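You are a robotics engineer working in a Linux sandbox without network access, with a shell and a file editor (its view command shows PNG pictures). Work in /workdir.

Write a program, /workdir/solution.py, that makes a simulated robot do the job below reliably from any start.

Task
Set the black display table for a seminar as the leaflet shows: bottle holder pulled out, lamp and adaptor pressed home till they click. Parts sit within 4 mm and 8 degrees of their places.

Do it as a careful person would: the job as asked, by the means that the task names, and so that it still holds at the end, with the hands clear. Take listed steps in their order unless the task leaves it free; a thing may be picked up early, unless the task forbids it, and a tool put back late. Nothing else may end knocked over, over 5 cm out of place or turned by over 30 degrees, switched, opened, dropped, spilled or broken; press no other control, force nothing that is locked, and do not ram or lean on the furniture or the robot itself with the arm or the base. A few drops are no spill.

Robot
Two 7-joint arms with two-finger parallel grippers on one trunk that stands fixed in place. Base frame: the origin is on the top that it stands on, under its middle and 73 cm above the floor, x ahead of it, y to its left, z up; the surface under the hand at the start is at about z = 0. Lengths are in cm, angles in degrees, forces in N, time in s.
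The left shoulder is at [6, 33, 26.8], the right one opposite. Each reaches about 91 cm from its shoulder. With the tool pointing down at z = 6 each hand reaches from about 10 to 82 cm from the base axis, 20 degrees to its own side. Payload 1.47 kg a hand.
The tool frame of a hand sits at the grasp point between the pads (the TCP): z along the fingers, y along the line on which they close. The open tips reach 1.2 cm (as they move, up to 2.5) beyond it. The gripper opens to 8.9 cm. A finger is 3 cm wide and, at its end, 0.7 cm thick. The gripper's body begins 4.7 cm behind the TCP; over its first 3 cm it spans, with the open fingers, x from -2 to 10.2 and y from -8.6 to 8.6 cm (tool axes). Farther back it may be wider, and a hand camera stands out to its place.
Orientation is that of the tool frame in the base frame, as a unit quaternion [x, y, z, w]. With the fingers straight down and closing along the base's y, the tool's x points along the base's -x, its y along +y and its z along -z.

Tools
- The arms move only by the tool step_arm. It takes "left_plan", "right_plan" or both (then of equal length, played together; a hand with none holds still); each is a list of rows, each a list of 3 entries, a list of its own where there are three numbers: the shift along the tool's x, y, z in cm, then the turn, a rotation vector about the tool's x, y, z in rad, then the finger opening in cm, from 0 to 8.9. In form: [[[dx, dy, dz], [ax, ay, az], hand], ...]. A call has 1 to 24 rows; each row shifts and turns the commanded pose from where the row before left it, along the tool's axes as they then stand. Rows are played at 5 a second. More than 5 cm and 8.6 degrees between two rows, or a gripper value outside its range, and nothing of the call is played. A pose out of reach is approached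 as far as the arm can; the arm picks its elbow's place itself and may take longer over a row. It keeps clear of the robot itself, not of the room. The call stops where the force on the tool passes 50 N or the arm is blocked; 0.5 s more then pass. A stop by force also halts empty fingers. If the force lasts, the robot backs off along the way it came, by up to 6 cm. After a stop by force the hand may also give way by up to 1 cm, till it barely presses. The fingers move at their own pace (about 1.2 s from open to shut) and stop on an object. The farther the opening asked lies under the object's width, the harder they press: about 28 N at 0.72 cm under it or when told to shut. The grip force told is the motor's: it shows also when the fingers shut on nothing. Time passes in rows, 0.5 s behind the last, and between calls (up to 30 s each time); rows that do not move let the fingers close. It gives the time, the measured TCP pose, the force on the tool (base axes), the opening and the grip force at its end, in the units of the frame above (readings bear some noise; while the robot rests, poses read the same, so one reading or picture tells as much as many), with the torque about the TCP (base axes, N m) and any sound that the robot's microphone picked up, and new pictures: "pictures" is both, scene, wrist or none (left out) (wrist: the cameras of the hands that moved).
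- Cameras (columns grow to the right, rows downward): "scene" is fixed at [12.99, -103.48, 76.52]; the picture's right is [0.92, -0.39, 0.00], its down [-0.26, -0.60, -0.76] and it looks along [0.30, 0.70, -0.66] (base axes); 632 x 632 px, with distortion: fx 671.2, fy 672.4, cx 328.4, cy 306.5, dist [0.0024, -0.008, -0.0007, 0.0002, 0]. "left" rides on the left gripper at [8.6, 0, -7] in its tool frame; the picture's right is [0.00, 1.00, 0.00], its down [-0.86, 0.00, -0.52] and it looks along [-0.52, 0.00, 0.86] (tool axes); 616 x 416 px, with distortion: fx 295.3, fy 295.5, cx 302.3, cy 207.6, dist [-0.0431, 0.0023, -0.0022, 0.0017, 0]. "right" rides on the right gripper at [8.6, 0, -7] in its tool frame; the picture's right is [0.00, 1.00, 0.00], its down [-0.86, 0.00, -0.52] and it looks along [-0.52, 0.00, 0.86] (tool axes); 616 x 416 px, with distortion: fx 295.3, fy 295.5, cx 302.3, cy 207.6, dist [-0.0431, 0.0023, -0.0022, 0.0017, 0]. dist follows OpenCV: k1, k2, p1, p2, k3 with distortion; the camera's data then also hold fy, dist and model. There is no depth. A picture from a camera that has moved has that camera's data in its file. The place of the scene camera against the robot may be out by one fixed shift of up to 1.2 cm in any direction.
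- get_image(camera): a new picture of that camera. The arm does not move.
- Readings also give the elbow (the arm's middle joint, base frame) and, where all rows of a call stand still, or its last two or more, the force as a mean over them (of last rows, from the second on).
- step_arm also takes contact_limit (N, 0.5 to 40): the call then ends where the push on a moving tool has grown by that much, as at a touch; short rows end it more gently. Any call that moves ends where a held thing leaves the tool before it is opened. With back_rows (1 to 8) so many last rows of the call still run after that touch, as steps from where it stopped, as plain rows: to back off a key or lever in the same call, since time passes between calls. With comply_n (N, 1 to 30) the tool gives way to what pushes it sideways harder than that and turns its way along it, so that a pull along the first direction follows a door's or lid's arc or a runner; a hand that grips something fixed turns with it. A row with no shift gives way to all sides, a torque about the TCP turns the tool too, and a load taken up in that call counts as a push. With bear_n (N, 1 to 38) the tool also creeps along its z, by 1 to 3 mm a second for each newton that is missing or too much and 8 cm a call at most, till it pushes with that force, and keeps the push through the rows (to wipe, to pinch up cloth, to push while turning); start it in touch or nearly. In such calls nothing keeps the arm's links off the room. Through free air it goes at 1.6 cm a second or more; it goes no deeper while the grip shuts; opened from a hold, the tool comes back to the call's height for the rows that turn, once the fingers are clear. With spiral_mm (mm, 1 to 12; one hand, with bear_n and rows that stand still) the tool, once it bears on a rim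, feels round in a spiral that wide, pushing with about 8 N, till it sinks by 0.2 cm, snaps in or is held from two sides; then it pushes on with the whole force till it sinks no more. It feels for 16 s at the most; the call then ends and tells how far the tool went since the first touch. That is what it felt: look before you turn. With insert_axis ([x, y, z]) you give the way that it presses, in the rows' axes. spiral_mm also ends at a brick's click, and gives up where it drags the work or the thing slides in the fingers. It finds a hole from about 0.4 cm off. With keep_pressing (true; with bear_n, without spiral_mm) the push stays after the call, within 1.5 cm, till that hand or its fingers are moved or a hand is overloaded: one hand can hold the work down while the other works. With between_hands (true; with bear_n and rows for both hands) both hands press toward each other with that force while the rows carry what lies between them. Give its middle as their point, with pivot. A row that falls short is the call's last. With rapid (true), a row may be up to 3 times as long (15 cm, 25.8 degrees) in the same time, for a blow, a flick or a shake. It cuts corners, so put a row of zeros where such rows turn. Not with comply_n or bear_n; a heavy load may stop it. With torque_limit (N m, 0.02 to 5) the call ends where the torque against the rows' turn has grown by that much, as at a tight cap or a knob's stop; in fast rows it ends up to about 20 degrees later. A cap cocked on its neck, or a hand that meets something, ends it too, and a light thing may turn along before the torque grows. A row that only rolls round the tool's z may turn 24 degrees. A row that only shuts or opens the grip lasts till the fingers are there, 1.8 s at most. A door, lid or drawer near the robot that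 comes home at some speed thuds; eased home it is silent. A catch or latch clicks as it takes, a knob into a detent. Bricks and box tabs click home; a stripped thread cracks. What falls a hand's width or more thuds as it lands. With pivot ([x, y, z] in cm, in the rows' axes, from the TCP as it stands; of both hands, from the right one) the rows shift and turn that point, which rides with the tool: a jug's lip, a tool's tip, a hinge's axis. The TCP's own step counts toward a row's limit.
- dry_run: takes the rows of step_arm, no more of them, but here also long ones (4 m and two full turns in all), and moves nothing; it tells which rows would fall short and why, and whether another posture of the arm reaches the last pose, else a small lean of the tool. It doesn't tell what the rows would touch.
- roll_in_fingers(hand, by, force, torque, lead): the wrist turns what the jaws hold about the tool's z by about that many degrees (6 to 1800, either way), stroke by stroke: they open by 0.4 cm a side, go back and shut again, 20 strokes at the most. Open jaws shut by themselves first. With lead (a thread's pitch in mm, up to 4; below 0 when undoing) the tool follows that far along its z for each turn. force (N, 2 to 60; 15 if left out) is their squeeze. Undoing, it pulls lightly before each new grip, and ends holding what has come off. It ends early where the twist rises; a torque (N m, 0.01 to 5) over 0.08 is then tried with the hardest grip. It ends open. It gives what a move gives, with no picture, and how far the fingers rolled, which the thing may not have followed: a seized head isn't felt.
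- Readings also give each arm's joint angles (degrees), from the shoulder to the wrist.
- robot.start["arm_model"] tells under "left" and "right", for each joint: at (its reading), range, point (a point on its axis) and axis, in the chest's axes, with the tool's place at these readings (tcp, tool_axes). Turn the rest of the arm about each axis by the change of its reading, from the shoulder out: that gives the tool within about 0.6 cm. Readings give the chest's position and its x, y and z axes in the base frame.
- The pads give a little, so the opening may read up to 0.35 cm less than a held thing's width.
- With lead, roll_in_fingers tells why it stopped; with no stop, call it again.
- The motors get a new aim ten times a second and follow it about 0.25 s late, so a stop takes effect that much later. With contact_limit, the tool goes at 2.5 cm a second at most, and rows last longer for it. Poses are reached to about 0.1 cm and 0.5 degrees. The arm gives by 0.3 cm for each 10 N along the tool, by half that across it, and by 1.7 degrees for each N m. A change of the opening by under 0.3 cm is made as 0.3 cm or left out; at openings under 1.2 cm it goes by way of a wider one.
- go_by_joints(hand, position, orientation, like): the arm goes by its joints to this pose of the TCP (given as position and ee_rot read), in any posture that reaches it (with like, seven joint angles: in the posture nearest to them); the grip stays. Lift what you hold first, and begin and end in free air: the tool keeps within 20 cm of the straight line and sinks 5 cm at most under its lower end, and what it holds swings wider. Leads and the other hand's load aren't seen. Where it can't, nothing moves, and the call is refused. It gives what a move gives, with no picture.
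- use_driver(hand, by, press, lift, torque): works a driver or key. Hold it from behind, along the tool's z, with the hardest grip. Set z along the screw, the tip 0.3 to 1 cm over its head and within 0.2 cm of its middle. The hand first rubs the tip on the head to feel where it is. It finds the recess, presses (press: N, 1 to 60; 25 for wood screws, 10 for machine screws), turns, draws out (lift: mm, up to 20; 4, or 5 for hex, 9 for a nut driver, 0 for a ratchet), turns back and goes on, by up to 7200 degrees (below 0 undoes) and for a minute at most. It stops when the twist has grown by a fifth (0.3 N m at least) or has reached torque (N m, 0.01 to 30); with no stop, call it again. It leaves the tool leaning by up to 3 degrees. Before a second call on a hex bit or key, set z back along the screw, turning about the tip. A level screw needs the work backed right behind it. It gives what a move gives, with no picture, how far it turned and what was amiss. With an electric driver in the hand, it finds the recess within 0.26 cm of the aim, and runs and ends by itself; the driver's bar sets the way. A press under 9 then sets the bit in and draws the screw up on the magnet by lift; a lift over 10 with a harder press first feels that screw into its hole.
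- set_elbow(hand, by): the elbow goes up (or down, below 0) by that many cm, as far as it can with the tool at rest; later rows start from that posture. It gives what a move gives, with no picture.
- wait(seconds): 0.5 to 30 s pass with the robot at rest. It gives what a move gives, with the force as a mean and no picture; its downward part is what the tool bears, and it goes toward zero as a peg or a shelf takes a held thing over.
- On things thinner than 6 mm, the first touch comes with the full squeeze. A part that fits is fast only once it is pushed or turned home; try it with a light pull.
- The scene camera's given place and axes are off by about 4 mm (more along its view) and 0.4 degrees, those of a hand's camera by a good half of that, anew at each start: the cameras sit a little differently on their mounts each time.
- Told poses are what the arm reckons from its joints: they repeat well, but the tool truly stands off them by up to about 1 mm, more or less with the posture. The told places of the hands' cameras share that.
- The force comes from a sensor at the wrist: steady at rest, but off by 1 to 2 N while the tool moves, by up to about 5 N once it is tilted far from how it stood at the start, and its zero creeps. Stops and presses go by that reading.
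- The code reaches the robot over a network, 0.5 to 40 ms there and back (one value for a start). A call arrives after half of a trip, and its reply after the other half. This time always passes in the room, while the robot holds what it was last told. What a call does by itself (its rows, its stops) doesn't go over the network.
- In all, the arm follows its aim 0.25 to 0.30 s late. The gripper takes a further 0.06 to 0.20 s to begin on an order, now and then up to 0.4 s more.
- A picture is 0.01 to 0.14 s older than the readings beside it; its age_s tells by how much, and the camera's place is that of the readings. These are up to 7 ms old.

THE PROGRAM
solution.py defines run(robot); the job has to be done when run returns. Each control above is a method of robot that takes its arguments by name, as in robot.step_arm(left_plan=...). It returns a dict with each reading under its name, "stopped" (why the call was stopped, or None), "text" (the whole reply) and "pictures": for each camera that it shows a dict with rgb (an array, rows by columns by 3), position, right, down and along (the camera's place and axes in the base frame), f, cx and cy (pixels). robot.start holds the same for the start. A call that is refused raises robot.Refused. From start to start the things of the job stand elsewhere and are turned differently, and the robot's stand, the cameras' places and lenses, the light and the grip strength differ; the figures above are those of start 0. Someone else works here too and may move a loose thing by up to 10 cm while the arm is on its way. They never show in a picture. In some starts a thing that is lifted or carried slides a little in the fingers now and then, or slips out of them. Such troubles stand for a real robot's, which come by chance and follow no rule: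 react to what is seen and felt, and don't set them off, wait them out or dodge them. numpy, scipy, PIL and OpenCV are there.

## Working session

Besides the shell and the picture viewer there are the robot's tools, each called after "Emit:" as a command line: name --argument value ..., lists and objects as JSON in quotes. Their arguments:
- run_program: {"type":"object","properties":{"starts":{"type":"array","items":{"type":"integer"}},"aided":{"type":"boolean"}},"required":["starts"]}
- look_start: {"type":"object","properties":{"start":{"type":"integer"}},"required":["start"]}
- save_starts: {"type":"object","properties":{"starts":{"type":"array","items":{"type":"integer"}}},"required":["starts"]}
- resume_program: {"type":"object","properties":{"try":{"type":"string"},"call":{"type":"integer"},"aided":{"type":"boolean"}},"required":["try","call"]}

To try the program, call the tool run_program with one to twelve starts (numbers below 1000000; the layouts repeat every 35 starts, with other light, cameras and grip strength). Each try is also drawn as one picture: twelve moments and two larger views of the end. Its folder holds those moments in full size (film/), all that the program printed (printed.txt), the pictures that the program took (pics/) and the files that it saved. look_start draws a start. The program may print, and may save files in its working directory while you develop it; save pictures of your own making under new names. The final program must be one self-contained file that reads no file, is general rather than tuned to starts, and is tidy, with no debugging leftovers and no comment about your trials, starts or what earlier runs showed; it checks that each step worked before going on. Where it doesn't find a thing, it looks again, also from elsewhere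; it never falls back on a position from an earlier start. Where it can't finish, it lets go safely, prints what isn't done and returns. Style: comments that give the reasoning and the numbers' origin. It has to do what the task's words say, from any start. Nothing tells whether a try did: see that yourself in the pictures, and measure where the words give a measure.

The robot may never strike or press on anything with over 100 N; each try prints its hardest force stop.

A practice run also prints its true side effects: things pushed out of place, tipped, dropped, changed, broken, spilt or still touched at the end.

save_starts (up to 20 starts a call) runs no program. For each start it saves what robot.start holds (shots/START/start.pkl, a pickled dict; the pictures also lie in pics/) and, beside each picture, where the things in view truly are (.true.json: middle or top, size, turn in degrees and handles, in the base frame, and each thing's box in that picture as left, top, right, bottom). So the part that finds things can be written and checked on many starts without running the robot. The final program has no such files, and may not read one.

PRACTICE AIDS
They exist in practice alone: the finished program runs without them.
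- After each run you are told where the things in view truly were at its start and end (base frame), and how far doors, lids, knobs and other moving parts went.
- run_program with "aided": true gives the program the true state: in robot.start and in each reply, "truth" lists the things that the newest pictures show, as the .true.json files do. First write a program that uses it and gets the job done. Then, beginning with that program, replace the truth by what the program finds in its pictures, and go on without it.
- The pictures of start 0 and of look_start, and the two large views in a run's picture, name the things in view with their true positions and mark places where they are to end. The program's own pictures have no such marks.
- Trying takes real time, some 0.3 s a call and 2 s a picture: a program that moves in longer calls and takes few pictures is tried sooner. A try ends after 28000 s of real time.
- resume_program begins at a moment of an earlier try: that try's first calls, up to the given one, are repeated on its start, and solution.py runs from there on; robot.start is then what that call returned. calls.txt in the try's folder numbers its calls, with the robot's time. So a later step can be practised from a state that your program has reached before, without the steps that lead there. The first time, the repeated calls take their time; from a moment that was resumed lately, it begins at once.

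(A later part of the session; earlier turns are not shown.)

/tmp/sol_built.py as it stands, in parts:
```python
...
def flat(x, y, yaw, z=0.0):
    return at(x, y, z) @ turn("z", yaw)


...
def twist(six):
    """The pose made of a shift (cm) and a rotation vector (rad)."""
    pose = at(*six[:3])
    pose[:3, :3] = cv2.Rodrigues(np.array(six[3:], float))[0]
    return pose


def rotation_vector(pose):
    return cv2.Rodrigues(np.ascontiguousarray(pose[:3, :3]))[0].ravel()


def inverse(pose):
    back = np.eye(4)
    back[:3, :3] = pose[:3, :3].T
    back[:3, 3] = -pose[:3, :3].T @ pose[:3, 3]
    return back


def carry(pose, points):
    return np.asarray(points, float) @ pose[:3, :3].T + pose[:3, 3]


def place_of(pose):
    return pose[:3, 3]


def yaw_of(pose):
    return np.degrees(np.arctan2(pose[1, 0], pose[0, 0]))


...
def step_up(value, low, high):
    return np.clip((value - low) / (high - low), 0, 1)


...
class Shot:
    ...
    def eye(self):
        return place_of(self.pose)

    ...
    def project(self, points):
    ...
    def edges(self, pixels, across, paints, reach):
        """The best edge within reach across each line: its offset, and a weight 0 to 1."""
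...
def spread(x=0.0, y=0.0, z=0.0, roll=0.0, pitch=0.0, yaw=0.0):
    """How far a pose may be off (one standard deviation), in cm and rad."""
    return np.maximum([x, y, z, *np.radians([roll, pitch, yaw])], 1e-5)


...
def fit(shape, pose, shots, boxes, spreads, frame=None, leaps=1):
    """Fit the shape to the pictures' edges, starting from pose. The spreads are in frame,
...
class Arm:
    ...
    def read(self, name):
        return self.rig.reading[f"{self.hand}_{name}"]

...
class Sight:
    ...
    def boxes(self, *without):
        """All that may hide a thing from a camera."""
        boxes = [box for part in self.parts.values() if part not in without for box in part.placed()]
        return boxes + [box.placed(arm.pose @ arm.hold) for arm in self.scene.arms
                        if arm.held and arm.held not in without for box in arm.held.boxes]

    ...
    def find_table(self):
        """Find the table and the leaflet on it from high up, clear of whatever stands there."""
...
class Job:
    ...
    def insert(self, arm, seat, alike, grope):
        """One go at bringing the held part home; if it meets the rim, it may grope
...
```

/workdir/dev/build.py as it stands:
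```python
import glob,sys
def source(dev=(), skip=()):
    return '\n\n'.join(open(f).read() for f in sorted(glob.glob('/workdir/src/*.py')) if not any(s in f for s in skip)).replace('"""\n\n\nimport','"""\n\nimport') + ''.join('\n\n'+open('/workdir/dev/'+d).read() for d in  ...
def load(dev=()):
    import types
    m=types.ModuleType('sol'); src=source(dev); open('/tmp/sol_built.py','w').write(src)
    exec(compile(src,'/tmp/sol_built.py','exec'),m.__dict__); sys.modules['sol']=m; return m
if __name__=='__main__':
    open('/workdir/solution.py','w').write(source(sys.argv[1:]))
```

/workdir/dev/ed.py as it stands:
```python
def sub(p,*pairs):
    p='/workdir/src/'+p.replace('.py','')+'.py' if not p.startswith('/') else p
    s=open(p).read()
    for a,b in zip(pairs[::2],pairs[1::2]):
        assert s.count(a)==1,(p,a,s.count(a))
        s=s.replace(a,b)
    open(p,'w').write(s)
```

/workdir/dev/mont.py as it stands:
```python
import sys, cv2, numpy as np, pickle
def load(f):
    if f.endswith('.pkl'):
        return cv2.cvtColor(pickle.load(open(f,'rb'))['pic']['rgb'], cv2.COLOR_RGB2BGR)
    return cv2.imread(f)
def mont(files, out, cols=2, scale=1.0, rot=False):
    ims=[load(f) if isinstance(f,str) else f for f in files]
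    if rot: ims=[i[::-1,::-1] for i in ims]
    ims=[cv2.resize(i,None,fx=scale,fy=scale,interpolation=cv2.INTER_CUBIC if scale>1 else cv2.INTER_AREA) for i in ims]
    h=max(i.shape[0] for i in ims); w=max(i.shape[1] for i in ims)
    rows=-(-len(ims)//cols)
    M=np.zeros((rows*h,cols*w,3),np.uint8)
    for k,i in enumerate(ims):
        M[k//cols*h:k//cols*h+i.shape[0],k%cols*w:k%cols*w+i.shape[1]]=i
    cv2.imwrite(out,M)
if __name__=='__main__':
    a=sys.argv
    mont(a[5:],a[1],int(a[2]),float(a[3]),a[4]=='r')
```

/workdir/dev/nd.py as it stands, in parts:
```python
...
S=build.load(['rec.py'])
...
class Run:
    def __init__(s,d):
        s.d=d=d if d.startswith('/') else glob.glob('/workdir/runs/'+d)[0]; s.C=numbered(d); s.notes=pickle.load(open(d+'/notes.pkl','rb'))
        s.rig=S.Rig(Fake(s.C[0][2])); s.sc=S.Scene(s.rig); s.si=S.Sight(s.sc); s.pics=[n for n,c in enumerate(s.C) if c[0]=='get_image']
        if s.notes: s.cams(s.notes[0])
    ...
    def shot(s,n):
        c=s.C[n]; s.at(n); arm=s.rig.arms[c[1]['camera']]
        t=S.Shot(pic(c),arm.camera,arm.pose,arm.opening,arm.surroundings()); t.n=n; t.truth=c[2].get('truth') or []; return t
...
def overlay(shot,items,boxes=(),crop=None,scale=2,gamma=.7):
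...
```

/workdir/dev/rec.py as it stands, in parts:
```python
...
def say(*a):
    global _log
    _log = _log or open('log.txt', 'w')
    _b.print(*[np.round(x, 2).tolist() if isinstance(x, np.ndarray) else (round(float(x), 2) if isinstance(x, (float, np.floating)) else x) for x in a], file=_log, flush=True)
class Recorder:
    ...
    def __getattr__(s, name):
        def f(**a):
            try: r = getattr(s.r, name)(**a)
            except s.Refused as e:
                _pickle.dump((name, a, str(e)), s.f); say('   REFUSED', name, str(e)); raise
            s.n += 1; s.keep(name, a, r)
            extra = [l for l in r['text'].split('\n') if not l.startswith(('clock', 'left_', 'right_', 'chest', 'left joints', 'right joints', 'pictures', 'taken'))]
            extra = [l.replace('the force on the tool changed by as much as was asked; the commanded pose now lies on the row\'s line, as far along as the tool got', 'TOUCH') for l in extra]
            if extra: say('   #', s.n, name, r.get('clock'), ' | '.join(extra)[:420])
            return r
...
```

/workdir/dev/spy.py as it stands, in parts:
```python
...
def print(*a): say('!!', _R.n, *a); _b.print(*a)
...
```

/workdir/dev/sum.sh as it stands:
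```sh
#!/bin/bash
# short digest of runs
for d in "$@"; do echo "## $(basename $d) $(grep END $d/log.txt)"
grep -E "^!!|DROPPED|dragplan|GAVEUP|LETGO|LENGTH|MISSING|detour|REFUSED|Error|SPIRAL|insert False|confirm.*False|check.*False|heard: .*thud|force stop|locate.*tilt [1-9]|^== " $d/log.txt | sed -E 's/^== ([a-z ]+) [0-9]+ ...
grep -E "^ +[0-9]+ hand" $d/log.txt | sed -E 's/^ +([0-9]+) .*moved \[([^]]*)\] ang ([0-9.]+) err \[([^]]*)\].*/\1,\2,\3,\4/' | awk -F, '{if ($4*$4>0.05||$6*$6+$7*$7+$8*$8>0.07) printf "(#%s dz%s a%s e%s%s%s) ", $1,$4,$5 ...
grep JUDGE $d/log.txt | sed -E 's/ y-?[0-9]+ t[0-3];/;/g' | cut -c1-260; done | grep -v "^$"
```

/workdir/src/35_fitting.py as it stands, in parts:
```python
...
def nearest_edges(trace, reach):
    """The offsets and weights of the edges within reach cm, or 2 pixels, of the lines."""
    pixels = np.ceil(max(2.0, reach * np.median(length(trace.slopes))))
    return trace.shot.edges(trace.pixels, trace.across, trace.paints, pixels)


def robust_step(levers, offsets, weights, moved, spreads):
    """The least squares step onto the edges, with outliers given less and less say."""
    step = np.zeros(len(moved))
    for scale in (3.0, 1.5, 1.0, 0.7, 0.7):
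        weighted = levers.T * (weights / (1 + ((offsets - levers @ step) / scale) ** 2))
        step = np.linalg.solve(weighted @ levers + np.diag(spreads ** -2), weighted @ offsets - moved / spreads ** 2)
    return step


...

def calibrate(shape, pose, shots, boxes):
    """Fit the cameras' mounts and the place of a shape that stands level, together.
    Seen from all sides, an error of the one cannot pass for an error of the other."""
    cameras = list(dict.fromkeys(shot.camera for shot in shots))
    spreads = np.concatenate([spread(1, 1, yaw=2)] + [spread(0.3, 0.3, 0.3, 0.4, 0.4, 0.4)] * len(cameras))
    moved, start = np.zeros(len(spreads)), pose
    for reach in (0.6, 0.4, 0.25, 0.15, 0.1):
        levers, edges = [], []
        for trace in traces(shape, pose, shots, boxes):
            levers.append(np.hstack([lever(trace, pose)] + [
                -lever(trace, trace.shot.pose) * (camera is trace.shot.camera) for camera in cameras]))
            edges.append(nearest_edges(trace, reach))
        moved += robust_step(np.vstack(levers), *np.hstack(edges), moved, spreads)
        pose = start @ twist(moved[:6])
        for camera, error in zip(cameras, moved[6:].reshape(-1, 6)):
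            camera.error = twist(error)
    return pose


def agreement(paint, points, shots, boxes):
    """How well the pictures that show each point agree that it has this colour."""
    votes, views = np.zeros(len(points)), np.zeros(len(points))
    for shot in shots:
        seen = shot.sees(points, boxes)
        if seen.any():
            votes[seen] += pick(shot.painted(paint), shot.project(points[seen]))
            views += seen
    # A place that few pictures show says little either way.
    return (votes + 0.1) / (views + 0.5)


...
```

```bash
cd /workdir && cut -c1-330 runs/026_start306/log.txt | sed -n 1,90p
```

```text
   # 1 step_arm 1.9 head pan, tilt: [-1.5, 61.2]
   # 2 step_arm 3.1 head pan, tilt: [-1.5, 61.2]
   # 3 go_by_joints 5.0 head pan, tilt: [-1.5, 61.2]
   # 4 go_by_joints 6.7 head pan, tilt: [-1.5, 61.2]
   # 5 go_by_joints 8.3 head pan, tilt: [-1.5, 61.2]
   # 6 go_by_joints 10.6 head pan, tilt: [-1.5, 61.2]
   # 7 go_by_joints 12.4 head pan, tilt: [-1.5, 61.2]
   # 8 go_by_joints 14.7 head pan, tilt: [-1.5, 61.2]
   # 9 go_by_joints 16.0 head pan, tilt: [-1.5, 61.2]
   # 10 go_by_joints 17.3 head pan, tilt: [-1.5, 61.2]
   # 11 wait 18.3 head pan, tilt: [-1.5, 61.2]
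   # 13 go_by_joints 20.1 head pan, tilt: [-1.5, 61.2]
   # 14 go_by_joints 21.5 head pan, tilt: [-1.5, 61.2]
   # 15 go_by_joints 23.8 head pan, tilt: [-1.5, 61.2]
   # 16 go_by_joints 25.3 head pan, tilt: [-1.5, 61.2]
   # 17 go_by_joints 27.5 head pan, tilt: [-1.5, 61.2]
   # 18 go_by_joints 29.1 head pan, tilt: [-1.5, 61.2]
   # 19 go_by_joints 33.2 head pan, tilt: [-1.5, 61.2]
   # 20 go_by_joints 34.9 head pan, tilt: [-1.5, 61.2]
   # 21 go_by_joints 36.5 head pan, tilt: [-1.5, 61.2]
   # 22 go_by_joints 38.9 head pan, tilt: [-1.5, 61.2]
   # 23 go_by_joints 40.5 head pan, tilt: [-1.5, 61.2]
   # 24 wait 41.5 head pan, tilt: [-1.5, 61.2]
   # 26 go_by_joints 44.9 head pan, tilt: [-1.5, 61.2]
   # 27 wait 46.0 head pan, tilt: [-1.5, 61.2]
   # 29 go_by_joints 49.6 head pan, tilt: [-1.5, 61.2]
   # 30 wait 50.6 head pan, tilt: [-1.5, 61.2]
   # 32 go_by_joints 53.7 head pan, tilt: [-1.5, 61.2]
   # 33 wait 54.7 head pan, tilt: [-1.5, 61.2]
   # 35 go_by_joints 61.1 head pan, tilt: [-1.5, 61.2]
   # 36 wait 62.2 head pan, tilt: [-1.5, 61.2]
   # 38 go_by_joints 64.0 head pan, tilt: [-1.5, 61.2]
   # 39 go_by_joints 65.6 head pan, tilt: [-1.5, 61.2]
   # 40 go_by_joints 67.9 head pan, tilt: [-1.5, 61.2]
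   # 41 go_by_joints 69.4 head pan, tilt: [-1.5, 61.2]
   # 42 go_by_joints 71.1 head pan, tilt: [-1.5, 61.2]
   # 43 go_by_joints 72.7 head pan, tilt: [-1.5, 61.2]
   # 44 go_by_joints 74.4 head pan, tilt: [-1.5, 61.2]
   # 45 go_by_joints 76.7 head pan, tilt: [-1.5, 61.2]
   # 46 go_by_joints 78.4 head pan, tilt: [-1.5, 61.2]
   # 47 go_by_joints 80.7 head pan, tilt: [-1.5, 61.2]
   # 48 wait 81.7 head pan, tilt: [-1.5, 61.2]
   # 50 go_by_joints 85.5 head pan, tilt: [-1.5, 61.2]
   # 51 wait 86.6 head pan, tilt: [-1.5, 61.2]
   # 53 go_by_joints 89.5 head pan, tilt: [-1.5, 61.2]
   # 54 wait 90.5 head pan, tilt: [-1.5, 61.2]
   # 56 go_by_joints 97.1 head pan, tilt: [-1.5, 61.2]
   # 57 wait 98.2 head pan, tilt: [-1.5, 61.2]
  58 locate tablet 10 ([1.2, -31.7, 8.1], 'up', [0.0, -0.0, 1.0]) err [0.31, 0.06, 0.0] yaw 0.1 tilt 0
  58 locate phone 10 ([2.0, -36.3, 8.2], 'up', [0.0, -0.0, 1.0]) err [0.24, 0.06, 0.0] yaw 0.5 tilt 0
  58 locate bottle 10 ([-8.7, 10.3, 8.3], 'up', [0.0, -0.0, 1.0]) err [-0.33, -0.24, -0.0] yaw 0.0 tilt 0
  58 locate first marker 10 ([14.7, 42.2, 7.1], 'up', [0.0, -0.0, 1.0]) err [0.14, 0.67, -0.0] yaw 0.0 tilt 0
  58 locate second marker 10 ([16.1, 36.1, 7.1], 'up', [0.0, -0.0, 1.0]) err [0.35, 0.54, -0.0] yaw 0.0 tilt 0
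  58 locate lamp post 10 ([26.1, 38.4, 9.7], 'up', [-0.0, -0.0, 1.0]) err [1.28, 1.05, 0.0] yaw -3.2 tilt 0
  58 locate pen block 10 ([-10.5, -2.1, 2.2], 'up', [-0.0, -0.0, 1.0]) err [-0.15, -0.1, -0.0] yaw -0.1 tilt 0
  58 locate lamp head 10 ([-16.2, -14.1, 1.0], 'up', [0.0, -0.0, 1.0]) err [-0.01, -0.09, -0.0] yaw 0.4 tilt 0
  58 locate adaptor 10 ([-2.9, -5.9, 3.8], 'up', [-0.0, -0.0, 1.0]) err [-0.13, 0.01, -0.0] yaw 0.4 tilt 0
  58 ends pen block 139.94 -40.0
  58 ends adaptor 95.35 -85.0
  58 ends lamp head 46.37 46.0
  58 ends tablet 11.1 11.0
  58 ends phone 11.47 11.0
== pen block 58 98.2 cpu 27.27
  plan pen block left 0.19 width 3.2 tilt 0.0
   # 59 step_arm 124.0 head pan, tilt: [-1.5, 61.2]
   # 60 go_by_joints 125.6 head pan, tilt: [-1.5, 61.2]
   # 61 go_by_joints 130.4 head pan, tilt: [-1.5, 61.2]
   # 62 wait 131.4 head pan, tilt: [-1.5, 61.2]
  63 check pen block True 0.80/119 err [0.66, -0.31, -0.0] yaw 0.3 tilt 0
   # 64 step_arm 132.3 head pan, tilt: [-1.5, 61.2]
  plan pen block left 0.19 width 3.2 tilt 0.0
   # 65 go_by_joints 133.1 head pan, tilt: [-1.5, 61.2]
   # 66 wait 134.1 head pan, tilt: [-1.5, 61.2]
  67 check pen block True 0.82/119 err [0.65, -0.32, -0.0] yaw 0.3 tilt 0
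   # 68 step_arm 136.2 head pan, tilt: [-1.5, 61.2]
   # 69 wait 137.2 head pan, tilt: [-1.5, 61.2]
  70 check pen block True 0.85/119 err [0.69, -0.37, -0.0] yaw 0.4 tilt 0
   # 71 step_arm 138.0 head pan, tilt: [-1.5, 61.2]
   # 72 step_arm 140.0 head pan, tilt: [-1.5, 61.2]
   # 73 step_arm 141.3 head pan, tilt: [-1.5, 61.2]
   # 74 wait 142.4 head pan, tilt: [-1.5, 61.2]
  75 rest 0.63/92 moved [0.05, -0.15, 0.0] ang 0.0 err [0.94, -0.09, 0.0] yaw -0.2 tilt 0
   # 76 step_arm 145.2 head pan, tilt: [-1.5, 61.2]
   # 77 go_by_joints 146.3 head pan, tilt: [-1.5, 61.2]
   # 78 go_by_joints 148.6 head pan, tilt: [-1.5, 61.2]
   # 79 wait 149.6 head pan, tilt: [-1.5, 61.2]
  80 hand 0.83/103 0.92 moved [-0.23, -0.08, 0.12] ang 1.76 err [0.72, -0.21, 0.11] yaw -0.4 tilt 0
      shift [0.0, 0.0, 0.0] 0.32/95
   # 81 step_arm 152.0 head pan, tilt: [-1.5, 61.2]
   # 82 wait 153.0 head pan, tilt: [-1.5, 61.2]
```

```bash
cd /workdir && bash dev/sum.sh runs/026_start300 runs/026_start310
```

```text
## 026_start300 END 1031.1 cpu 104.01
=pen block =first marker =second marker =adaptor sp 
     195 insert False off [0.1,0.03,0.61]
   !! 196 Trouble: the adaptor slipped out of the fingers
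     LETGO adaptor True [35.37,-26.19,17.44]
     210 locate adaptor 4 ([10.5,-10.2,8.9],'up',[-0.01,0.01,1.0]) err [0.05,-0.07,0.04] yaw 0.3 tilt 1
=adaptor sp =lamp post =lamp head 
     detour lamp head (np.float64(15.3),[9.0,21.0,1.0])
   !! 314 Trouble: no free way for the left arm
     LETGO lamp head False [13.79,-23.42,12.95]
=lamp head 
     detour lamp head (np.float64(15.8),[9.0,21.0,1.0])
   !! 352 Trouble: no free way for the right arm
     LETGO lamp head False [13.83,-23.48,12.86]
=lamp head 
     detour lamp head (np.float64(21.9),[9.0,21.0,1.0])
   !! 390 Trouble: no free way for the left arm
     LETGO lamp head False [13.85,-23.54,12.98]
=lamp head 
     detour lamp head (np.float64(22.4),[9.0,21.0,1.0])
   !! 428 Trouble: no free way for the right arm
     LETGO lamp head False [13.71,-23.8,12.96]
=lamp head 
     detour lamp head (np.float64(27.3),[9.0,21.0,1.0])
     detour lamp head (np.float64(8.1),[9.0,-15.0,1.0])
sp == pull 571 =bottle =tablet =phone 
(#173 dz 1.8 a2.13 e-0.13 -0.04 -0.09) JUDGE bloc [9.9,6.9,6.9]; mark [9.9,8.5,11.4]; mark [9.9,5.2,11.4]; adap [10.4,-10.0,8.3]; post [9.9,-22.3,12.7]; head [9.8,-16.8,21.0]; bott [-4.2,18.4,9.5]; tabl [-0.8,-1.5,11.2] y90 t34; phon [-0.6,-18.6,11.5] y90 t32
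## 026_start310 END 1372.5 cpu 131.56
=pen block 
     79 check pen block False 0.00/119 err [-5.55,3.59,-0.0] yaw -2.5 tilt 0
   !! 80 Trouble: the pen block is no longer where it was
REF =pen block =first marker =second marker sp =adaptor 
   !! 235 Trouble: the adaptor slipped out of the fingers
     LETGO adaptor True [25.37,13.18,12.92]
     249 locate adaptor 4 ([-4.2,22.3,2.2],'up',[-1.0,0.0,-0.0]) err [-0.18,-0.07,-0.0] yaw -14.2 tilt 90
=adaptor 
     detour adaptor (np.float64(9.0),[37.6,19.9,9.6])
REF sp 
     292 insert False off [0.51,0.27,1.68]
sp 
     328 insert False off [0.21,0.88,-1.9]
     358 insert False off [0.17,0.19,-1.93]
   !! 359 Trouble: the adaptor did not go home
     LETGO adaptor False [40.0,-12.57,17.28]
     406 locate adaptor 8 ([-2.9,18.5,2.2],'up',[-1.0,-0.0,0.0]) err [0.07,0.1,-0.0] yaw 25.7 tilt 90
=adaptor 
     detour adaptor (np.float64(15.2),[37.6,19.9,8.2])
     446 confirm adaptor False 0.27/273 off 0.31 0.0 err [0.34,-0.04,-0.7] yaw 6.0 tilt 90
   !! 446 Trouble: the adaptor did not stay where it was put
     458 locate adaptor 4 ([7.8,21.8,8.9],'up',[-1.0,-0.01,-0.0]) err [-0.13,-0.04,0.01] yaw -7.7 tilt 90
=adaptor sp =lamp post 
     547 insert False off [0.47,0.2,2.69]
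     551 LENGTH [0.14,0.02,0.14]
=lamp head sp == pull 623 =bottle =tablet 
   !! 714 Trouble: the tablet slipped out of the fingers
     LETGO tablet True [40.28,-34.84,20.67]
=tablet =tablet 
     795 insert False off [0.05,0.26,0.3]
     799 LENGTH [-0.0,-0.0,0.28]
=phone 
(#134 dz 0.15 a1.3 e0.26 -0.21 0.16) (#137 dz 0.0 a0.0 e0.27 -0.23 0.24) (#280 dz 0.0 a0.0 e2.76 0.05 -1.55) (#283 dz 0.0 a0.0 e2.71 0.06 -1.52) (#287 dz 0.0 a0.0 e2.69 0.09 -1.54) (#295 dz 0.0 a0.0 e2.85 0.06 -1.52) (#298 dz 0.0 a0.0 e2.88 0.02 -1.49) (#302 dz 0.0 a0.0 e2.79 -0.02 -1.47) (#331 dz 0.0 a0.0 e4.27 0.03 0.84) (#334 dz 0.0 a0.0 e4.28 0.08 0.74) (#368 dz 0.0 a0.0 e6.63 0.97 -8.63) (#425 dz 0.0 a0.0 e-0.9 0.01 -0.99) (#428 dz 0.0 a0.0 e-0.85 -0.02 -0.98) (#432 dz 0.0 a0.0 e-0.87 -0.04 -0.95) (#491 dz 0.0 a0.0 e-0.41 0.05 -0.03) (#494 dz 0.0 a0.0 e-0.35 0.09 0.02) (#498 dz 0.0 a0.0 e-0.4 0.06 0.01) JUDGE bloc [9.9,6.9,6.9]; mark [9.9,5.2,11.4]; mark [9.9,8.5,11.4]; adap [10.4,-10.1,8.3]; post [9.9,-22.3,12.7]; head [10.0,-16.7,21.0]; bott [-4.3,18.4,9.5]; tabl [-0.8,-1.1,11.2] y90 t34; phon [-0.6,-18.4,11.5] y90 t32
```

```bash
cd /workdir && sed -i "s/'pictures', 'taken'))\]/'pictures', 'taken', 'head pan'))]/" dev/rec.py && grep -v "head pan, tilt: \[-1.5, 61.2\]$" runs/026_start306/log.txt | sed 's/head pan, tilt: \[-1.5, 61.2\]//' | cut -c1-230 | sed -n 22,75p; cat > /tmp/c.py <<'EOF'
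import sys; sys.path.insert(0,'/workdir/dev')
from nd import *
for r in ['026_start306','026_start300','026_start310']:
    R=Run(r); n=R.notes[0]
    h=[t for c in R.C if isinstance(c[2],dict) for t in c[2].get('truth') or [] if t['name']=='display table bottle holder'][0]['centre']
    print(r,'table',S.place_of(n['poses']['table']),S.yaw_of(n['poses']['table']),'true',h[0]-5.8,h[1]-18.35)
    for k,(e,g) in n['cams'].items(): print('  ',k,S.place_of(e),np.degrees(S.rotation_vector(e)),g)
EOF
python3 /tmp/c.py
```

```text
  80 hand 0.83/103 0.92 moved [-0.23, -0.08, 0.12] ang 1.76 err [0.72, -0.21, 0.11] yaw -0.4 tilt 0
      shift [0.0, 0.0, 0.0] 0.32/95
  83 hand 0.93/102 0.93 moved [0.0, 0.0, 0.0] ang 0.0 err [0.74, -0.15, 0.12] yaw -0.4 tilt 2
      shift [0.0, 0.0, 0.0] 0.34/90
   # 85 step_arm 155.4  | stopped in row 4 (left hand): TOUCH
  87 hand 0.94/102 0.93 moved [0.0, 0.0, 0.0] ang 0.0 err [0.76, -0.24, 0.17] yaw -0.3 tilt 2
   # 88 step_arm 157.8  | stopped in row 3 (left hand): TOUCH
   # 89 step_arm 167.9 the left tool went since the first touch: [0.39, -0.79, -2.28] |  | stopped in row 2 (left hand): it sank and bears again, or is held from two sides; the commanded pose is now the measured one
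      SPIRAL [39.54, 3.99, 9.82]
  89 insert True off [0.47, -0.84, -0.11]
  93 confirm pen block True 0.26/100 off 0.95 1.3 err [0.25, -0.72, -0.02] yaw 1.0 tilt 0
== pen block 93 172.1 cpu 28.28
  plan pen block left 0.29 width 3.2 tilt 1.29
  96 check pen block True 1.00/96 err [0.26, -0.74, -0.02] yaw 1.0 tilt 0
  99 check pen block True 0.96/96 err [0.22, -0.83, -0.02] yaw 1.0 tilt 0
  104 rest 0.49/81 moved [0.06, -0.11, -0.0] ang 0.0 err [0.9, -0.09, -0.0] yaw -0.4 tilt 0
  108 hand 0.81/103 0.86 moved [0.0, 0.0, 0.0] ang 0.0 err [0.81, -0.11, 0.02] yaw -0.1 tilt 1
      shift [0.0, 0.0, 0.0] 0.35/92
  111 hand 0.81/103 0.93 moved [-0.17, -0.11, 0.09] ang 0.65 err [0.66, -0.24, 0.12] yaw 0.4 tilt 1
      shift [0.0, 0.0, 0.0] 0.36/89
   # 113 step_arm 193.0  | stopped in row 4 (left hand): TOUCH
  115 hand 0.91/103 0.92 moved [0.0, 0.0, 0.0] ang 0.0 err [0.67, -0.24, 0.09] yaw -0.0 tilt 2
   # 116 step_arm 195.4  | stopped in row 4 (left hand): TOUCH
   # 117 step_arm 203.8 the left tool went since the first touch: [0.33, -0.67, -0.53] |  | stopped in row 2 (left hand): it sank and bears again, or is held from two sides; the commanded pose is now the measured one
      SPIRAL [39.5, 4.23, 11.59]
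  117 insert False off [0.4, -0.69, 1.64]
  120 hand 0.91/103 0.93 moved [0.0, 0.0, 0.0] ang 0.0 err [0.73, -0.2, 0.1] yaw 0.4 tilt 2
      shift [0.0, 0.0, 0.0] 0.31/95
  123 hand 0.93/103 0.93 moved [0.0, 0.0, 0.0] ang 0.0 err [0.74, -0.16, 0.09] yaw -0.2 tilt 1
      shift [0.0, 0.0, 0.0] 0.36/90
   # 125 step_arm 213.0  | stopped in row 4 (left hand): TOUCH
  127 hand 0.93/103 0.93 moved [0.0, 0.0, 0.0] ang 0.0 err [0.69, -0.22, 0.13] yaw -0.4 tilt 2
   # 128 step_arm 215.4  | stopped in row 4 (left hand): TOUCH
   # 129 step_arm 225.1 the left tool went since the first touch: [0.37, -0.74, -2.27] |  | stopped in row 2 (left hand): it sank and bears again, or is held from two sides; the commanded pose is now the measured one
      SPIRAL [39.59, 4.12, 9.87]
  130 insert True off [0.47, -0.78, -0.09]
  134 confirm pen block True 0.27/97 off 0.94 1.2 err [0.25, -0.71, -0.01] yaw 1.3 tilt 0
== pen block 134 230.0 cpu 29.28
  plan pen block left 0.26 width 3.2 tilt 1.07
  137 check pen block True 1.00/96 err [0.27, -0.72, -0.01] yaw 1.4 tilt 0
  140 check pen block True 0.97/96 err [0.24, -0.79, -0.01] yaw 1.2 tilt 0
  145 rest 0.62/81 moved [0.08, -0.14, -0.0] ang 0.0 err [0.87, -0.1, -0.01] yaw -0.0 tilt 0
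  149 hand 0.83/103 0.91 moved [-0.17, -0.1, 0.1] ang 0.82 err [0.7, -0.24, 0.09] yaw -0.4 tilt 1
      shift [0.0, 0.0, 0.0] 0.27/94
  152 hand 0.88/102 0.92 moved [0.0, 0.0, 0.0] ang 0.0 err [0.76, -0.25, 0.06] yaw -0.4 tilt 2
      shift [0.0, 0.0, 0.0] 0.35/90
   # 154 step_arm 250.8  | stopped in row 4 (left hand): TOUCH
  156 hand 0.89/102 0.92 moved [0.0, 0.0, 0.0] ang 0.0 err [0.72, -0.15, 0.14] yaw -0.4 tilt 2
   # 157 step_arm 253.2  | stopped in row 4 (left hand): TOUCH
   # 158 step_arm 263.9 the left tool went since the first touch: [0.38, -0.75, -2.27] |  | stopped in row 2 (left hand): it sank and bears again, or is held from two sides; the commanded pose is now the measured one
      SPIRAL [39.56, 4.03, 9.77]
  158 insert True off [0.46, -0.77, -0.11]
  162 confirm pen block True 0.29/97 off 0.91 1.4 err [0.23, -0.78, -0.01] yaw 1.3 tilt 0
== pen block 162 268.0 cpu 29.94
026_start306 table [29.51 -1.99 -0.  ] 0.7118796548662385 true 29.7 -1.9500000000000028
   left [-0.05 -0.39 -0.13] [-0.36  0.53 -0.94] [0.99 1.05 1.15]
   right [ 0.04  0.37 -0.13] [ 0.2  -0.25 -0.55] [1.21 1.31 1.44]
026_start300 table [ 24.68 -17.03   0.  ] 0.05782101059478664 true 24.7 -16.950000000000003
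   left [-0.11 -0.13  0.08] [-0.02  0.14 -0.24] [0.97 1.03 1.09]
   right [-0.12  0.16  0.03] [-0.1   0.18  0.07] [1.09 1.15 1.26]
026_start310 table [29.5 -2.1  0. ] -0.2648677409905617 true 29.7 -1.9500000000000028
   left [0.04 0.35 0.24] [ 0.52 -0.22  0.56] [0.99 1.02 1.09]
   right [-0.03 -0.2  -0.44] [-0.64  0.47 -0.2 ] [0.99 1.07 1.19]
```

```bash
cd /workdir && cat > /tmp/c.py <<'EOF'
import sys; sys.path.insert(0,'/workdir/dev')
from nd import *
R=Run('026_start306'); n=R.notes[0]
shots=[R.shot(k) for k in R.pics[:10]]
tb=R.sc.table; T=n['poses']['table']
h=[t for c in R.C if isinstance(c[2],dict) for t in c[2].get('truth') or [] if t['name']=='display table bottle holder'][0]['centre']
ims=[overlay(s,[(tb.shape,T,(0,0,255))],[],crop=(S.carry(T,(7,-8,6.7)),150),scale=1.4) for s in shots]
mont(ims,'/workdir/v/a.png',4)
for s in shots: print(s.n, S.fit(tb.shape,T,[s],[],S.spread(.01,.01,yaw=.01),leaps=0)[1:])
EOF
python3 /tmp/c.py
```

```text
12 (1.0, 296)
25 (0.9924812030075187, 266)
28 (1.0, 207)
31 (0.9573061115013625, 334)
34 (1.0, 334)
37 (0.9641255605381166, 223)
49 (0.03381343215703964, 50)
52 (0.4365905471104281, 334)
55 (0.7261074721264515, 320)
58 (0.9895569224092695, 225)
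```

View /workdir/v/a.png

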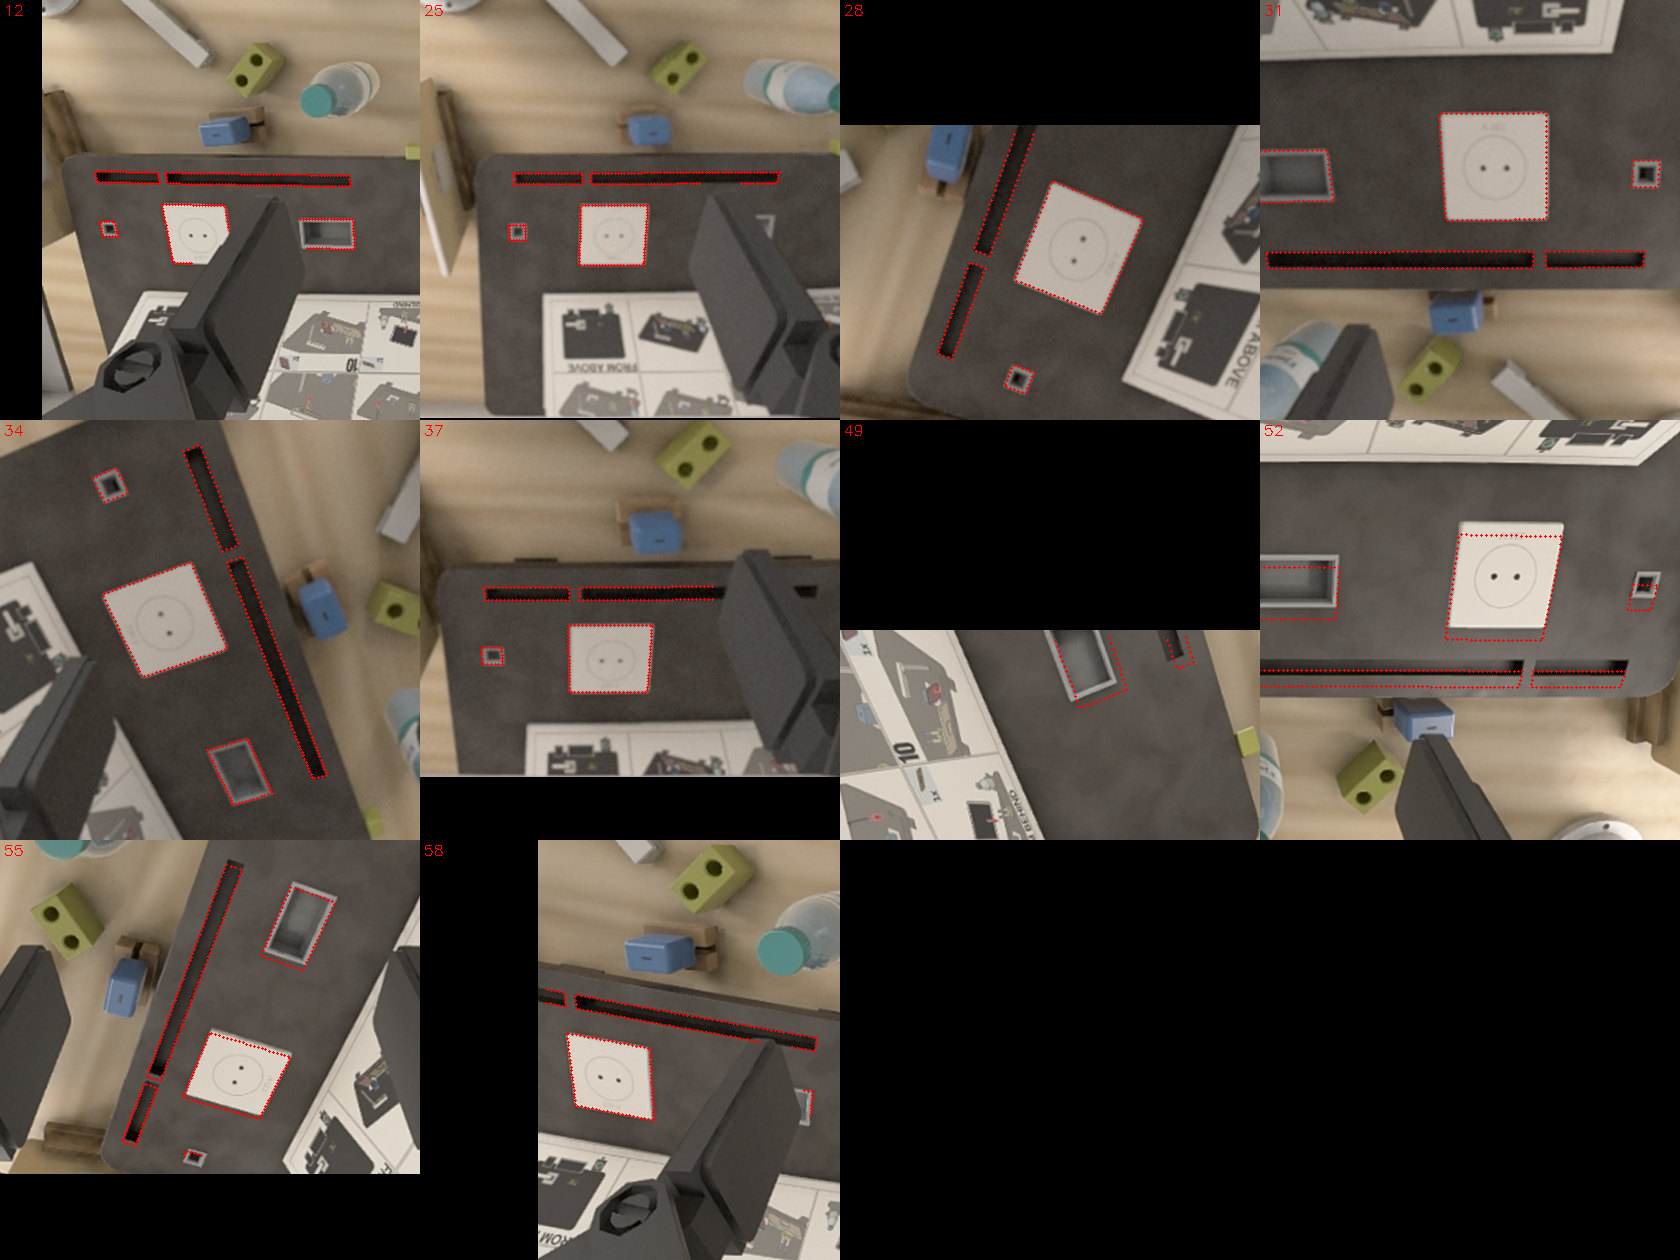

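```bash
cd /workdir && cat > /tmp/e1.py <<'EOF'
import sys; sys.path.insert(0,'/workdir/dev')
from ed import sub
sub('35_fitting',
'''def robust_step(levers, offsets, weights, moved, spreads):
    """The least squares step onto the edges, with outliers given less and less say."""
    step = np.zeros(len(moved))
    for scale in (3.0, 1.5, 1.0, 0.7, 0.7):
''','''def robust_step(levers, offsets, weights, moved, spreads, scales=(3.0, 1.5, 1.0, 0.7, 0.7)):
    """The least squares step onto the edges. Those that are more than the
    scales (pixels) off get less and less say."""
    step = np.zeros(len(moved))
    for scale in scales:
''',
'''def calibrate(shape, pose, shots, boxes):
''','''def edges_alone(trace, shape, pose, boxes):
    """The lines' offsets and weights by a wide fit to the trace's picture alone."""
    found = fit(shape, pose, [trace.shot], boxes, spread(1, 1, yaw=1.5), leaps=3)
    pixels = trace.shot.project(carry(found.pose @ inverse(pose), trace.points))
    return ((pixels - trace.pixels) * trace.across).sum(axis=1), np.full(len(pixels), step_up(found.support, 0.5, 0.9))


def calibrate(shape, pose, shots, boxes):
''',
'''    for reach in (0.6, 0.4, 0.25, 0.15, 0.1):
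''','''    # A mount's error counts double between opposite views, and the nearest edge may then be
    # the wrong one. So the first step goes by where each picture alone shows the shape.
    for reach in (None, 0.3, 0.2, 0.15, 0.1):
''',
'''            edges.append(nearest_edges(trace, reach))
        moved += robust_step(np.vstack(levers), *np.hstack(edges), moved, spreads)
''','''            edges.append(nearest_edges(trace, reach) if reach else edges_alone(trace, shape, pose, boxes))
        moved += robust_step(np.vstack(levers), *np.hstack(edges), moved, spreads, [] if reach else [30, 10, 5])
''',
'''spreads, scales=(3.0, 1.5, 1.0, 0.7, 0.7)):
    """The least squares step onto the edges. Those that are more than the
    scales (pixels) off get less and less say."""
    step = np.zeros(len(moved))
    for scale in scales:
''','''spreads, wider=()):
    """The least squares step onto the edges, with outliers given less and less say.
    The scales are in pixels."""
    step = np.zeros(len(moved))
    for scale in (*wider, 3.0, 1.5, 1.0, 0.7, 0.7):
''')
EOF
cp src/35_fitting.py /tmp/35_old.py; python3 /tmp/e1.py && cat > dev/cal.py <<'EOF'
"""cal.py part nparts extra : redo the first calibration of recorded runs, with extra mount errors"""
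from nd import *
import re
old=open('/tmp/35_old.py').read(); i=old.index('def calibrate'); exec(old[i:old.index('def agreement')].replace('def calibrate','def calibrate_old'),S.__dict__)
runs=[d for d in sorted(glob.glob('/workdir/runs/0*')) if glob.glob(d+'/notes.pkl') and int(d.split('/')[-1][:3])>=17]
runs=list({d.split('start')[-1]:d for d in runs}.values())
extra=float(sys.argv[3]); rng=np.random.default_rng(int(sys.argv[1]))
for d in runs[int(sys.argv[1])::int(sys.argv[2])]:
    try:
        R=Run(d); hs=[t for c in R.C if isinstance(c[2],dict) for t in c[2].get('truth') or [] if t['name']=='display table bottle holder']
        h=hs[0]['centre']; T=S.flat(h[0]-5.8,h[1]-18.35,0); n0=int([l for l in open(d+'/log.txt') if ' locate ' in l][0].split()[0])
    except Exception as e: continue
    for a in R.sc.arms: a.camera.error=np.eye(4); a.camera.gain=None
    shots=[R.shot(k) for k in R.pics if k<=n0]; off={a.camera:S.twist(rng.standard_normal(6)*extra*np.r_[.22,.22,.22,np.radians([.25]*3)]) for a in R.sc.arms}
    for s in shots: s.told=s.told@off[s.camera]
    R.si.take=lambda *a,q=[shots[:2],[],[]]:q.pop(0)
    try: R.si.find_table()
    except S.Trouble as e: print(d[-12:],e); continue
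    P0=R.sc.table.pose; out=[d[-12:],'first',S.place_of(P0)[:2]-S.place_of(T)[:2]]; tb=R.sc.table
    for f in (S.calibrate_old,S.calibrate):
        for a in R.sc.arms: a.camera.error=np.eye(4)
        t0=time.time(); P=f(tb.shape,P0,shots,R.si.boxes(tb)); t0=time.time()-t0
        F=[S.fit(tb.shape,P,[s],R.si.boxes(tb),S.spread(.02,.02,yaw=.02),leaps=0) for s in shots]
        out+=['|',S.place_of(P)[:2]-S.place_of(T)[:2],'yaw %.2f'%S.yaw_of(P),'min %.2f'%min(x.support for x in F if x.count>100)]
    out+=[np.r_[S.place_of(off[a.camera]@a.camera.error),np.degrees(S.rotation_vector(off[a.camera]@a.camera.error))] for a in R.sc.arms]*(extra==0)
    print(*out,'%.1fs'%t0,flush=True)
EOF
export OMP_NUM_THREADS=1 OPENBLAS_NUM_THREADS=1; (timeout 570 python3 dev/cal.py 0 2 0 > /tmp/d1.txt 2>&1 & timeout 570 python3 dev/cal.py 1 2 0 > /tmp/d2.txt 2>&1; wait; cat /tmp/d1.txt /tmp/d2.txt | sed 's/  */ /g')
```

```text
020_start102 first [-0.35 0.08] | [ 0.01 -0.04] yaw -0.10 min 1.00 | [ 0.01 -0.04] yaw -0.10 min 1.00 [ 0.14 0.15 -0.14 -0.19 0.17 0.15] [ 0.01 0.01 0.03 -0.39 -0.09 0.16] 0.3s
/018_start80 first [-0.13 0.05] | [-0.09 0.03] yaw -0.08 min 1.00 | [-0.09 0.03] yaw -0.08 min 1.00 [ 0.27 -0.1 0.08 -0.23 -0.02 0.22] [-0.38 0.1 -0.58 0.12 0.01 -0.1 ] 0.3s
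/020_start88 first [-0.11 -0.2 ] | [ 0.02 -0.02] yaw 0.00 min 1.00 | [ 0.02 -0.02] yaw 0.00 min 1.00 [ 0.14 0.12 -0.09 0.04 0.02 -0.14] [ 0.08 -0.04 -0.71 0.02 0.22 0.03] 0.3s
/018_start55 first [-0.27 0.03] | [-0.05 -0.06] yaw 0.14 min 1.00 | [-0.05 -0.06] yaw 0.14 min 1.00 [-0.14 -0. 0.45 -0.2 -0.21 -0.1 ] [-0.12 0.37 -0.31 0.16 0.16 -0.31] 0.3s
019_start141 first [-0.4 0.36] | [0. 0.04] yaw -0.15 min 1.00 | [0. 0.04] yaw -0.15 min 1.00 [ 0.08 -0.22 -0.05 -0.27 0.11 0.44] [-0.2 0.11 -0.36 -0.21 -0.07 0.23] 0.3s
021_start188 first [-0.06 0.06] | [-0.1 0.02] yaw -0.21 min 1.00 | [-0.1 0.02] yaw -0.21 min 1.00 [ 0.07 0.09 0.53 0.03 -0.02 0.18] [-0.07 -0. 0.06 0.03 -0.02 0.1 ] 0.3s
021_start190 first [-0.16 -0.16] | [-0.07 -0.06] yaw 0.08 min 1.00 | [-0.07 -0.06] yaw 0.08 min 1.00 [-0.1 0.11 0.61 -0.09 0. 0.08] [ 0.11 0.12 -0.43 0.09 -0.17 -0.09] 0.3s
021_start194 first [-0.09 0.27] | [ 0.03 -0. ] yaw 0.06 min 1.00 | [ 0.03 -0. ] yaw 0.06 min 1.00 [0.17 0.23 0.15 0.07 0.17 0.12] [-0.06 0.23 0.1 0.14 -0.17 0.04] 0.3s
021_start197 first [-0.22 -0.24] | [ 0.04 -0.04] yaw 0.09 min 1.00 | [ 0.04 -0.04] yaw 0.09 min 1.00 [ 0.21 0.23 -0.21 0.1 0.13 -0.35] [ 0.11 0.15 0.45 -0.1 0.1 -0.06] 0.3s
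021_start199 first [-0.2 -0.21] | [-0.04 -0.03] yaw -0.10 min 1.00 | [-0.04 -0.03] yaw -0.11 min 1.00 [-0.14 0.05 -0.36 -0.07 0.13 0.03] [ 0. 0.14 0.15 -0. 0.26 0.01] 0.3s
021_start202 first [-0.03 -0.04] | [-0.05 0. ] yaw -0.09 min 1.00 | [-0.05 0. ] yaw -0.09 min 1.00 [ 0.1 -0.08 0.24 -0.21 -0.12 0.28] [-0.14 0.18 -0.18 -0.3 0.06 0.48] 0.3s
022_start204 first [-0.13 -0.17] | [-0.09 -0.02] yaw 0.37 min 0.98 | [-0.09 -0.02] yaw 0.37 min 0.98 [-0.16 0.01 0.04 -0.39 0.29 -0.66] [ 0.06 0.22 -0.21 0.19 0.09 -0.17] 0.3s
022_start206 first [-0.01 -0.21] | [ 0.04 -0. ] yaw -0.27 min 1.00 | [ 0.04 -0. ] yaw -0.27 min 1.00 [ 0.26 0.03 -0.02 -0.01 0.1 0.27] [-0.06 0.11 0.08 -0.12 0.19 0.18] 0.3s
022_start209 first [-0.35 -0.11] | [-0.08 -0.08] yaw -0.07 min 1.00 | [-0.08 -0.08] yaw -0.07 min 1.00 [ 0.09 -0.01 -0.17 -0.03 0.01 -0. ] [-0.05 0.16 0.27 -0.25 0.21 -0.13] 0.3s
022_start213 first [-0.42 -0.01] | [-0.05 -0.07] yaw 0.02 min 1.00 | [-0.05 -0.07] yaw 0.02 min 1.00 [ 0.06 -0.13 0.29 0.06 -0.18 -0.14] [ 0.21 0.18 -0.39 -0.15 -0.1 -0.19] 0.3s
024_start215 first [-0.35 -0.38] | [-0.14 -0.16] yaw 0.04 min 1.00 | [-0.14 -0.16] yaw 0.04 min 1.00 [ 0.14 -0.04 -0.18 -0.22 0.17 -0.1 ] [-0.09 -0.16 -0.54 -0.23 0.13 -0.04] 0.3s
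024_start217 first [-0.02 0.31] | [-0.02 -0.03] yaw 0.03 min 1.00 | [-0.02 -0.03] yaw 0.03 min 1.00 [-0.08 0.03 0.11 0.2 -0.29 -0.13] [-0.28 -0.08 0.01 -0.24 -0.05 -0.11] 0.3s
026_start300 first [-0.21 -0.11] | [-0.02 -0.08] yaw 0.06 min 1.00 | [-0.02 -0.08] yaw 0.06 min 1.00 [-0.11 -0.13 0.08 -0.02 0.14 -0.24] [-0.12 0.16 0.03 -0.1 0.18 0.07] 0.3s
026_start310 first [-0.7 -0.75] | [-0.2 -0.15] yaw -0.26 min 0.73 | [-0.04 -0.04] yaw -0.10 min 1.00 [-0.07 0.17 0.1 0.38 -0.3 0.27] [ 0.04 0.17 -0.52 -0.4 0.51 -0.13] 0.3s
/018_start71 first [-0.09 -0.23] | [-0.01 -0.02] yaw 0.19 min 1.00 | [-0.01 -0.02] yaw 0.19 min 1.00 [-0.06 0.15 0.04 0.23 0.1 -0.14] [ 0.23 0.31 -0.15 0.23 0.06 -0.38] 0.3s
/017_start81 first [-0.22 0.11] | [-0.02 -0.05] yaw 0.02 min 1.00 | [-0.02 -0.05] yaw 0.02 min 1.00 [-0.08 -0.03 0.33 -0.11 -0.18 -0.18] [-0.09 0.41 -0.32 0.24 -0.06 0.25] 0.3s
/020_start52 first [-0.34 0.31] | [-0.02 -0.04] yaw 0.03 min 1.00 | [-0.02 -0.04] yaw 0.03 min 1.00 [-0.04 0.12 -0.2 -0.26 -0.03 0.06] [-0.38 0.11 0.12 -0.12 -0.11 0.23] 0.3s
019_start137 first [ 0.16 -0.21] | [ 0.05 -0.05] yaw -0.04 min 1.00 | [ 0.05 -0.05] yaw -0.04 min 1.00 [ 0.44 0.02 0.12 0.24 -0.05 -0.01] [ 0.16 0.05 -0.1 0.09 0.05 0.19] 0.3s
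019_start150 first [-0.42 -0.14] | [-0.06 -0.07] yaw -0.03 min 1.00 | [-0.06 -0.07] yaw -0.03 min 1.00 [ 0.05 0.21 0.03 -0.05 0.01 -0.02] [ 0.01 0.29 0.43 -0.24 0.19 0.21] 0.3s
021_start189 first [-0.12 0.2 ] | [-0.06 -0.02] yaw -0.08 min 1.00 | [-0.06 -0.02] yaw -0.08 min 1.00 [ 0.29 0.25 0.45 0.09 0.21 -0.03] [-0.12 -0.19 -0.01 -0.21 -0.09 -0. ] 0.3s
021_start191 first [-0.09 -0.1 ] | [-0.04 -0.05] yaw -0.06 min 1.00 | [-0.04 -0.05] yaw -0.06 min 1.00 [-0.3 0.03 0.27 0.06 0.06 0.1 ] [ 0.17 0.4 0.22 0.24 -0.01 0.19] 0.3s
021_start196 first [-0.07 -0.16] | [ 0.05 -0.05] yaw 0.09 min 1.00 | [ 0.05 -0.05] yaw 0.09 min 1.00 [ 0.06 -0.02 -0.17 0.02 0.02 -0.07] [ 0.1 0.2 -0.37 0.04 0.17 -0.09] 0.3s
021_start198 first [-0.05 -0.05] | [-0.05 -0.02] yaw -0.02 min 1.00 | [-0.05 -0.02] yaw -0.02 min 1.00 [ 0.09 0.07 -0.2 0.08 -0.01 -0.02] [ 0.17 -0.15 -0.3 -0.06 -0.12 0.19] 0.3s
021_start200 first [-0.51 -0.13] | [-0.1 -0.04] yaw 0.16 min 1.00 | [-0.1 -0.04] yaw 0.16 min 1.00 [ 0.04 0.34 -0.01 -0.02 0.04 -0.17] [ 0.02 0.17 -0.87 -0.07 0.06 -0.2 ] 0.3s
021_start203 first [-0.47 -0.31] | [-0.09 -0.09] yaw -0.08 min 0.95 | [-0.09 -0.09] yaw -0.08 min 0.95 [ 0.04 0.29 -0.3 -0.16 -0.06 0.2 ] [ 0.02 0.11 -0.28 -0.09 0.12 0.08] 0.3s
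022_start205 first [-0.31 -0.05] | [-0.11 -0.07] yaw -0.32 min 0.98 | [-0.11 -0.07] yaw -0.31 min 0.98 [-0.12 -0.03 0.05 0.02 0.07 0.11] [-0.04 0. -0.11 -0.2 -0.07 0.18] 0.3s
023_start208 the table with its leaflet is not to be seen
022_start212 first [-0.23 -0.21] | [-0.05 -0.05] yaw -0.06 min 1.00 | [-0.05 -0.05] yaw -0.06 min 1.00 [ 0.01 0.31 0.29 0.25 -0.07 -0.01] [-0.04 0.12 -0.22 -0.2 0.17 -0.16] 0.3s
022_start214 first [0.21 0.09] | [-0.11 -0.08] yaw -0.16 min 1.00 | [-0.11 -0.08] yaw -0.16 min 1.00 [ 0.22 -0.21 0.15 0.14 -0.18 0.25] [-0.11 0.19 0.03 0.17 0.05 0.22] 0.3s
024_start216 first [ 0.09 -0.14] | [-0.04 -0.09] yaw 0.03 min 0.97 | [-0.04 -0.09] yaw 0.03 min 0.97 [-0.09 -0.12 0.51 0.08 0.4 -0.01] [-0.02 -0.09 -0.14 -0.21 0.16 -0.02] 0.3s
024_start218 first [-0.27 0.01] | [-0.02 -0. ] yaw -0.15 min 0.96 | [-0.02 -0. ] yaw -0.15 min 0.96 [ 0.01 -0.24 -0.28 0.08 -0.01 0.23] [-0.22 -0.05 -0.5 -0.16 0.04 0.22] 0.3s
026_start306 first [-0.46 0.19] | [-0.19 -0.04] yaw 0.71 min 0.43 | [ 0.02 -0.03] yaw -0.05 min 1.00 [ 0.29 0.22 0.1 -0.36 0.18 -0.07] [-0.1 0.25 -0.09 0.06 -0.16 0.08] 0.3s
```

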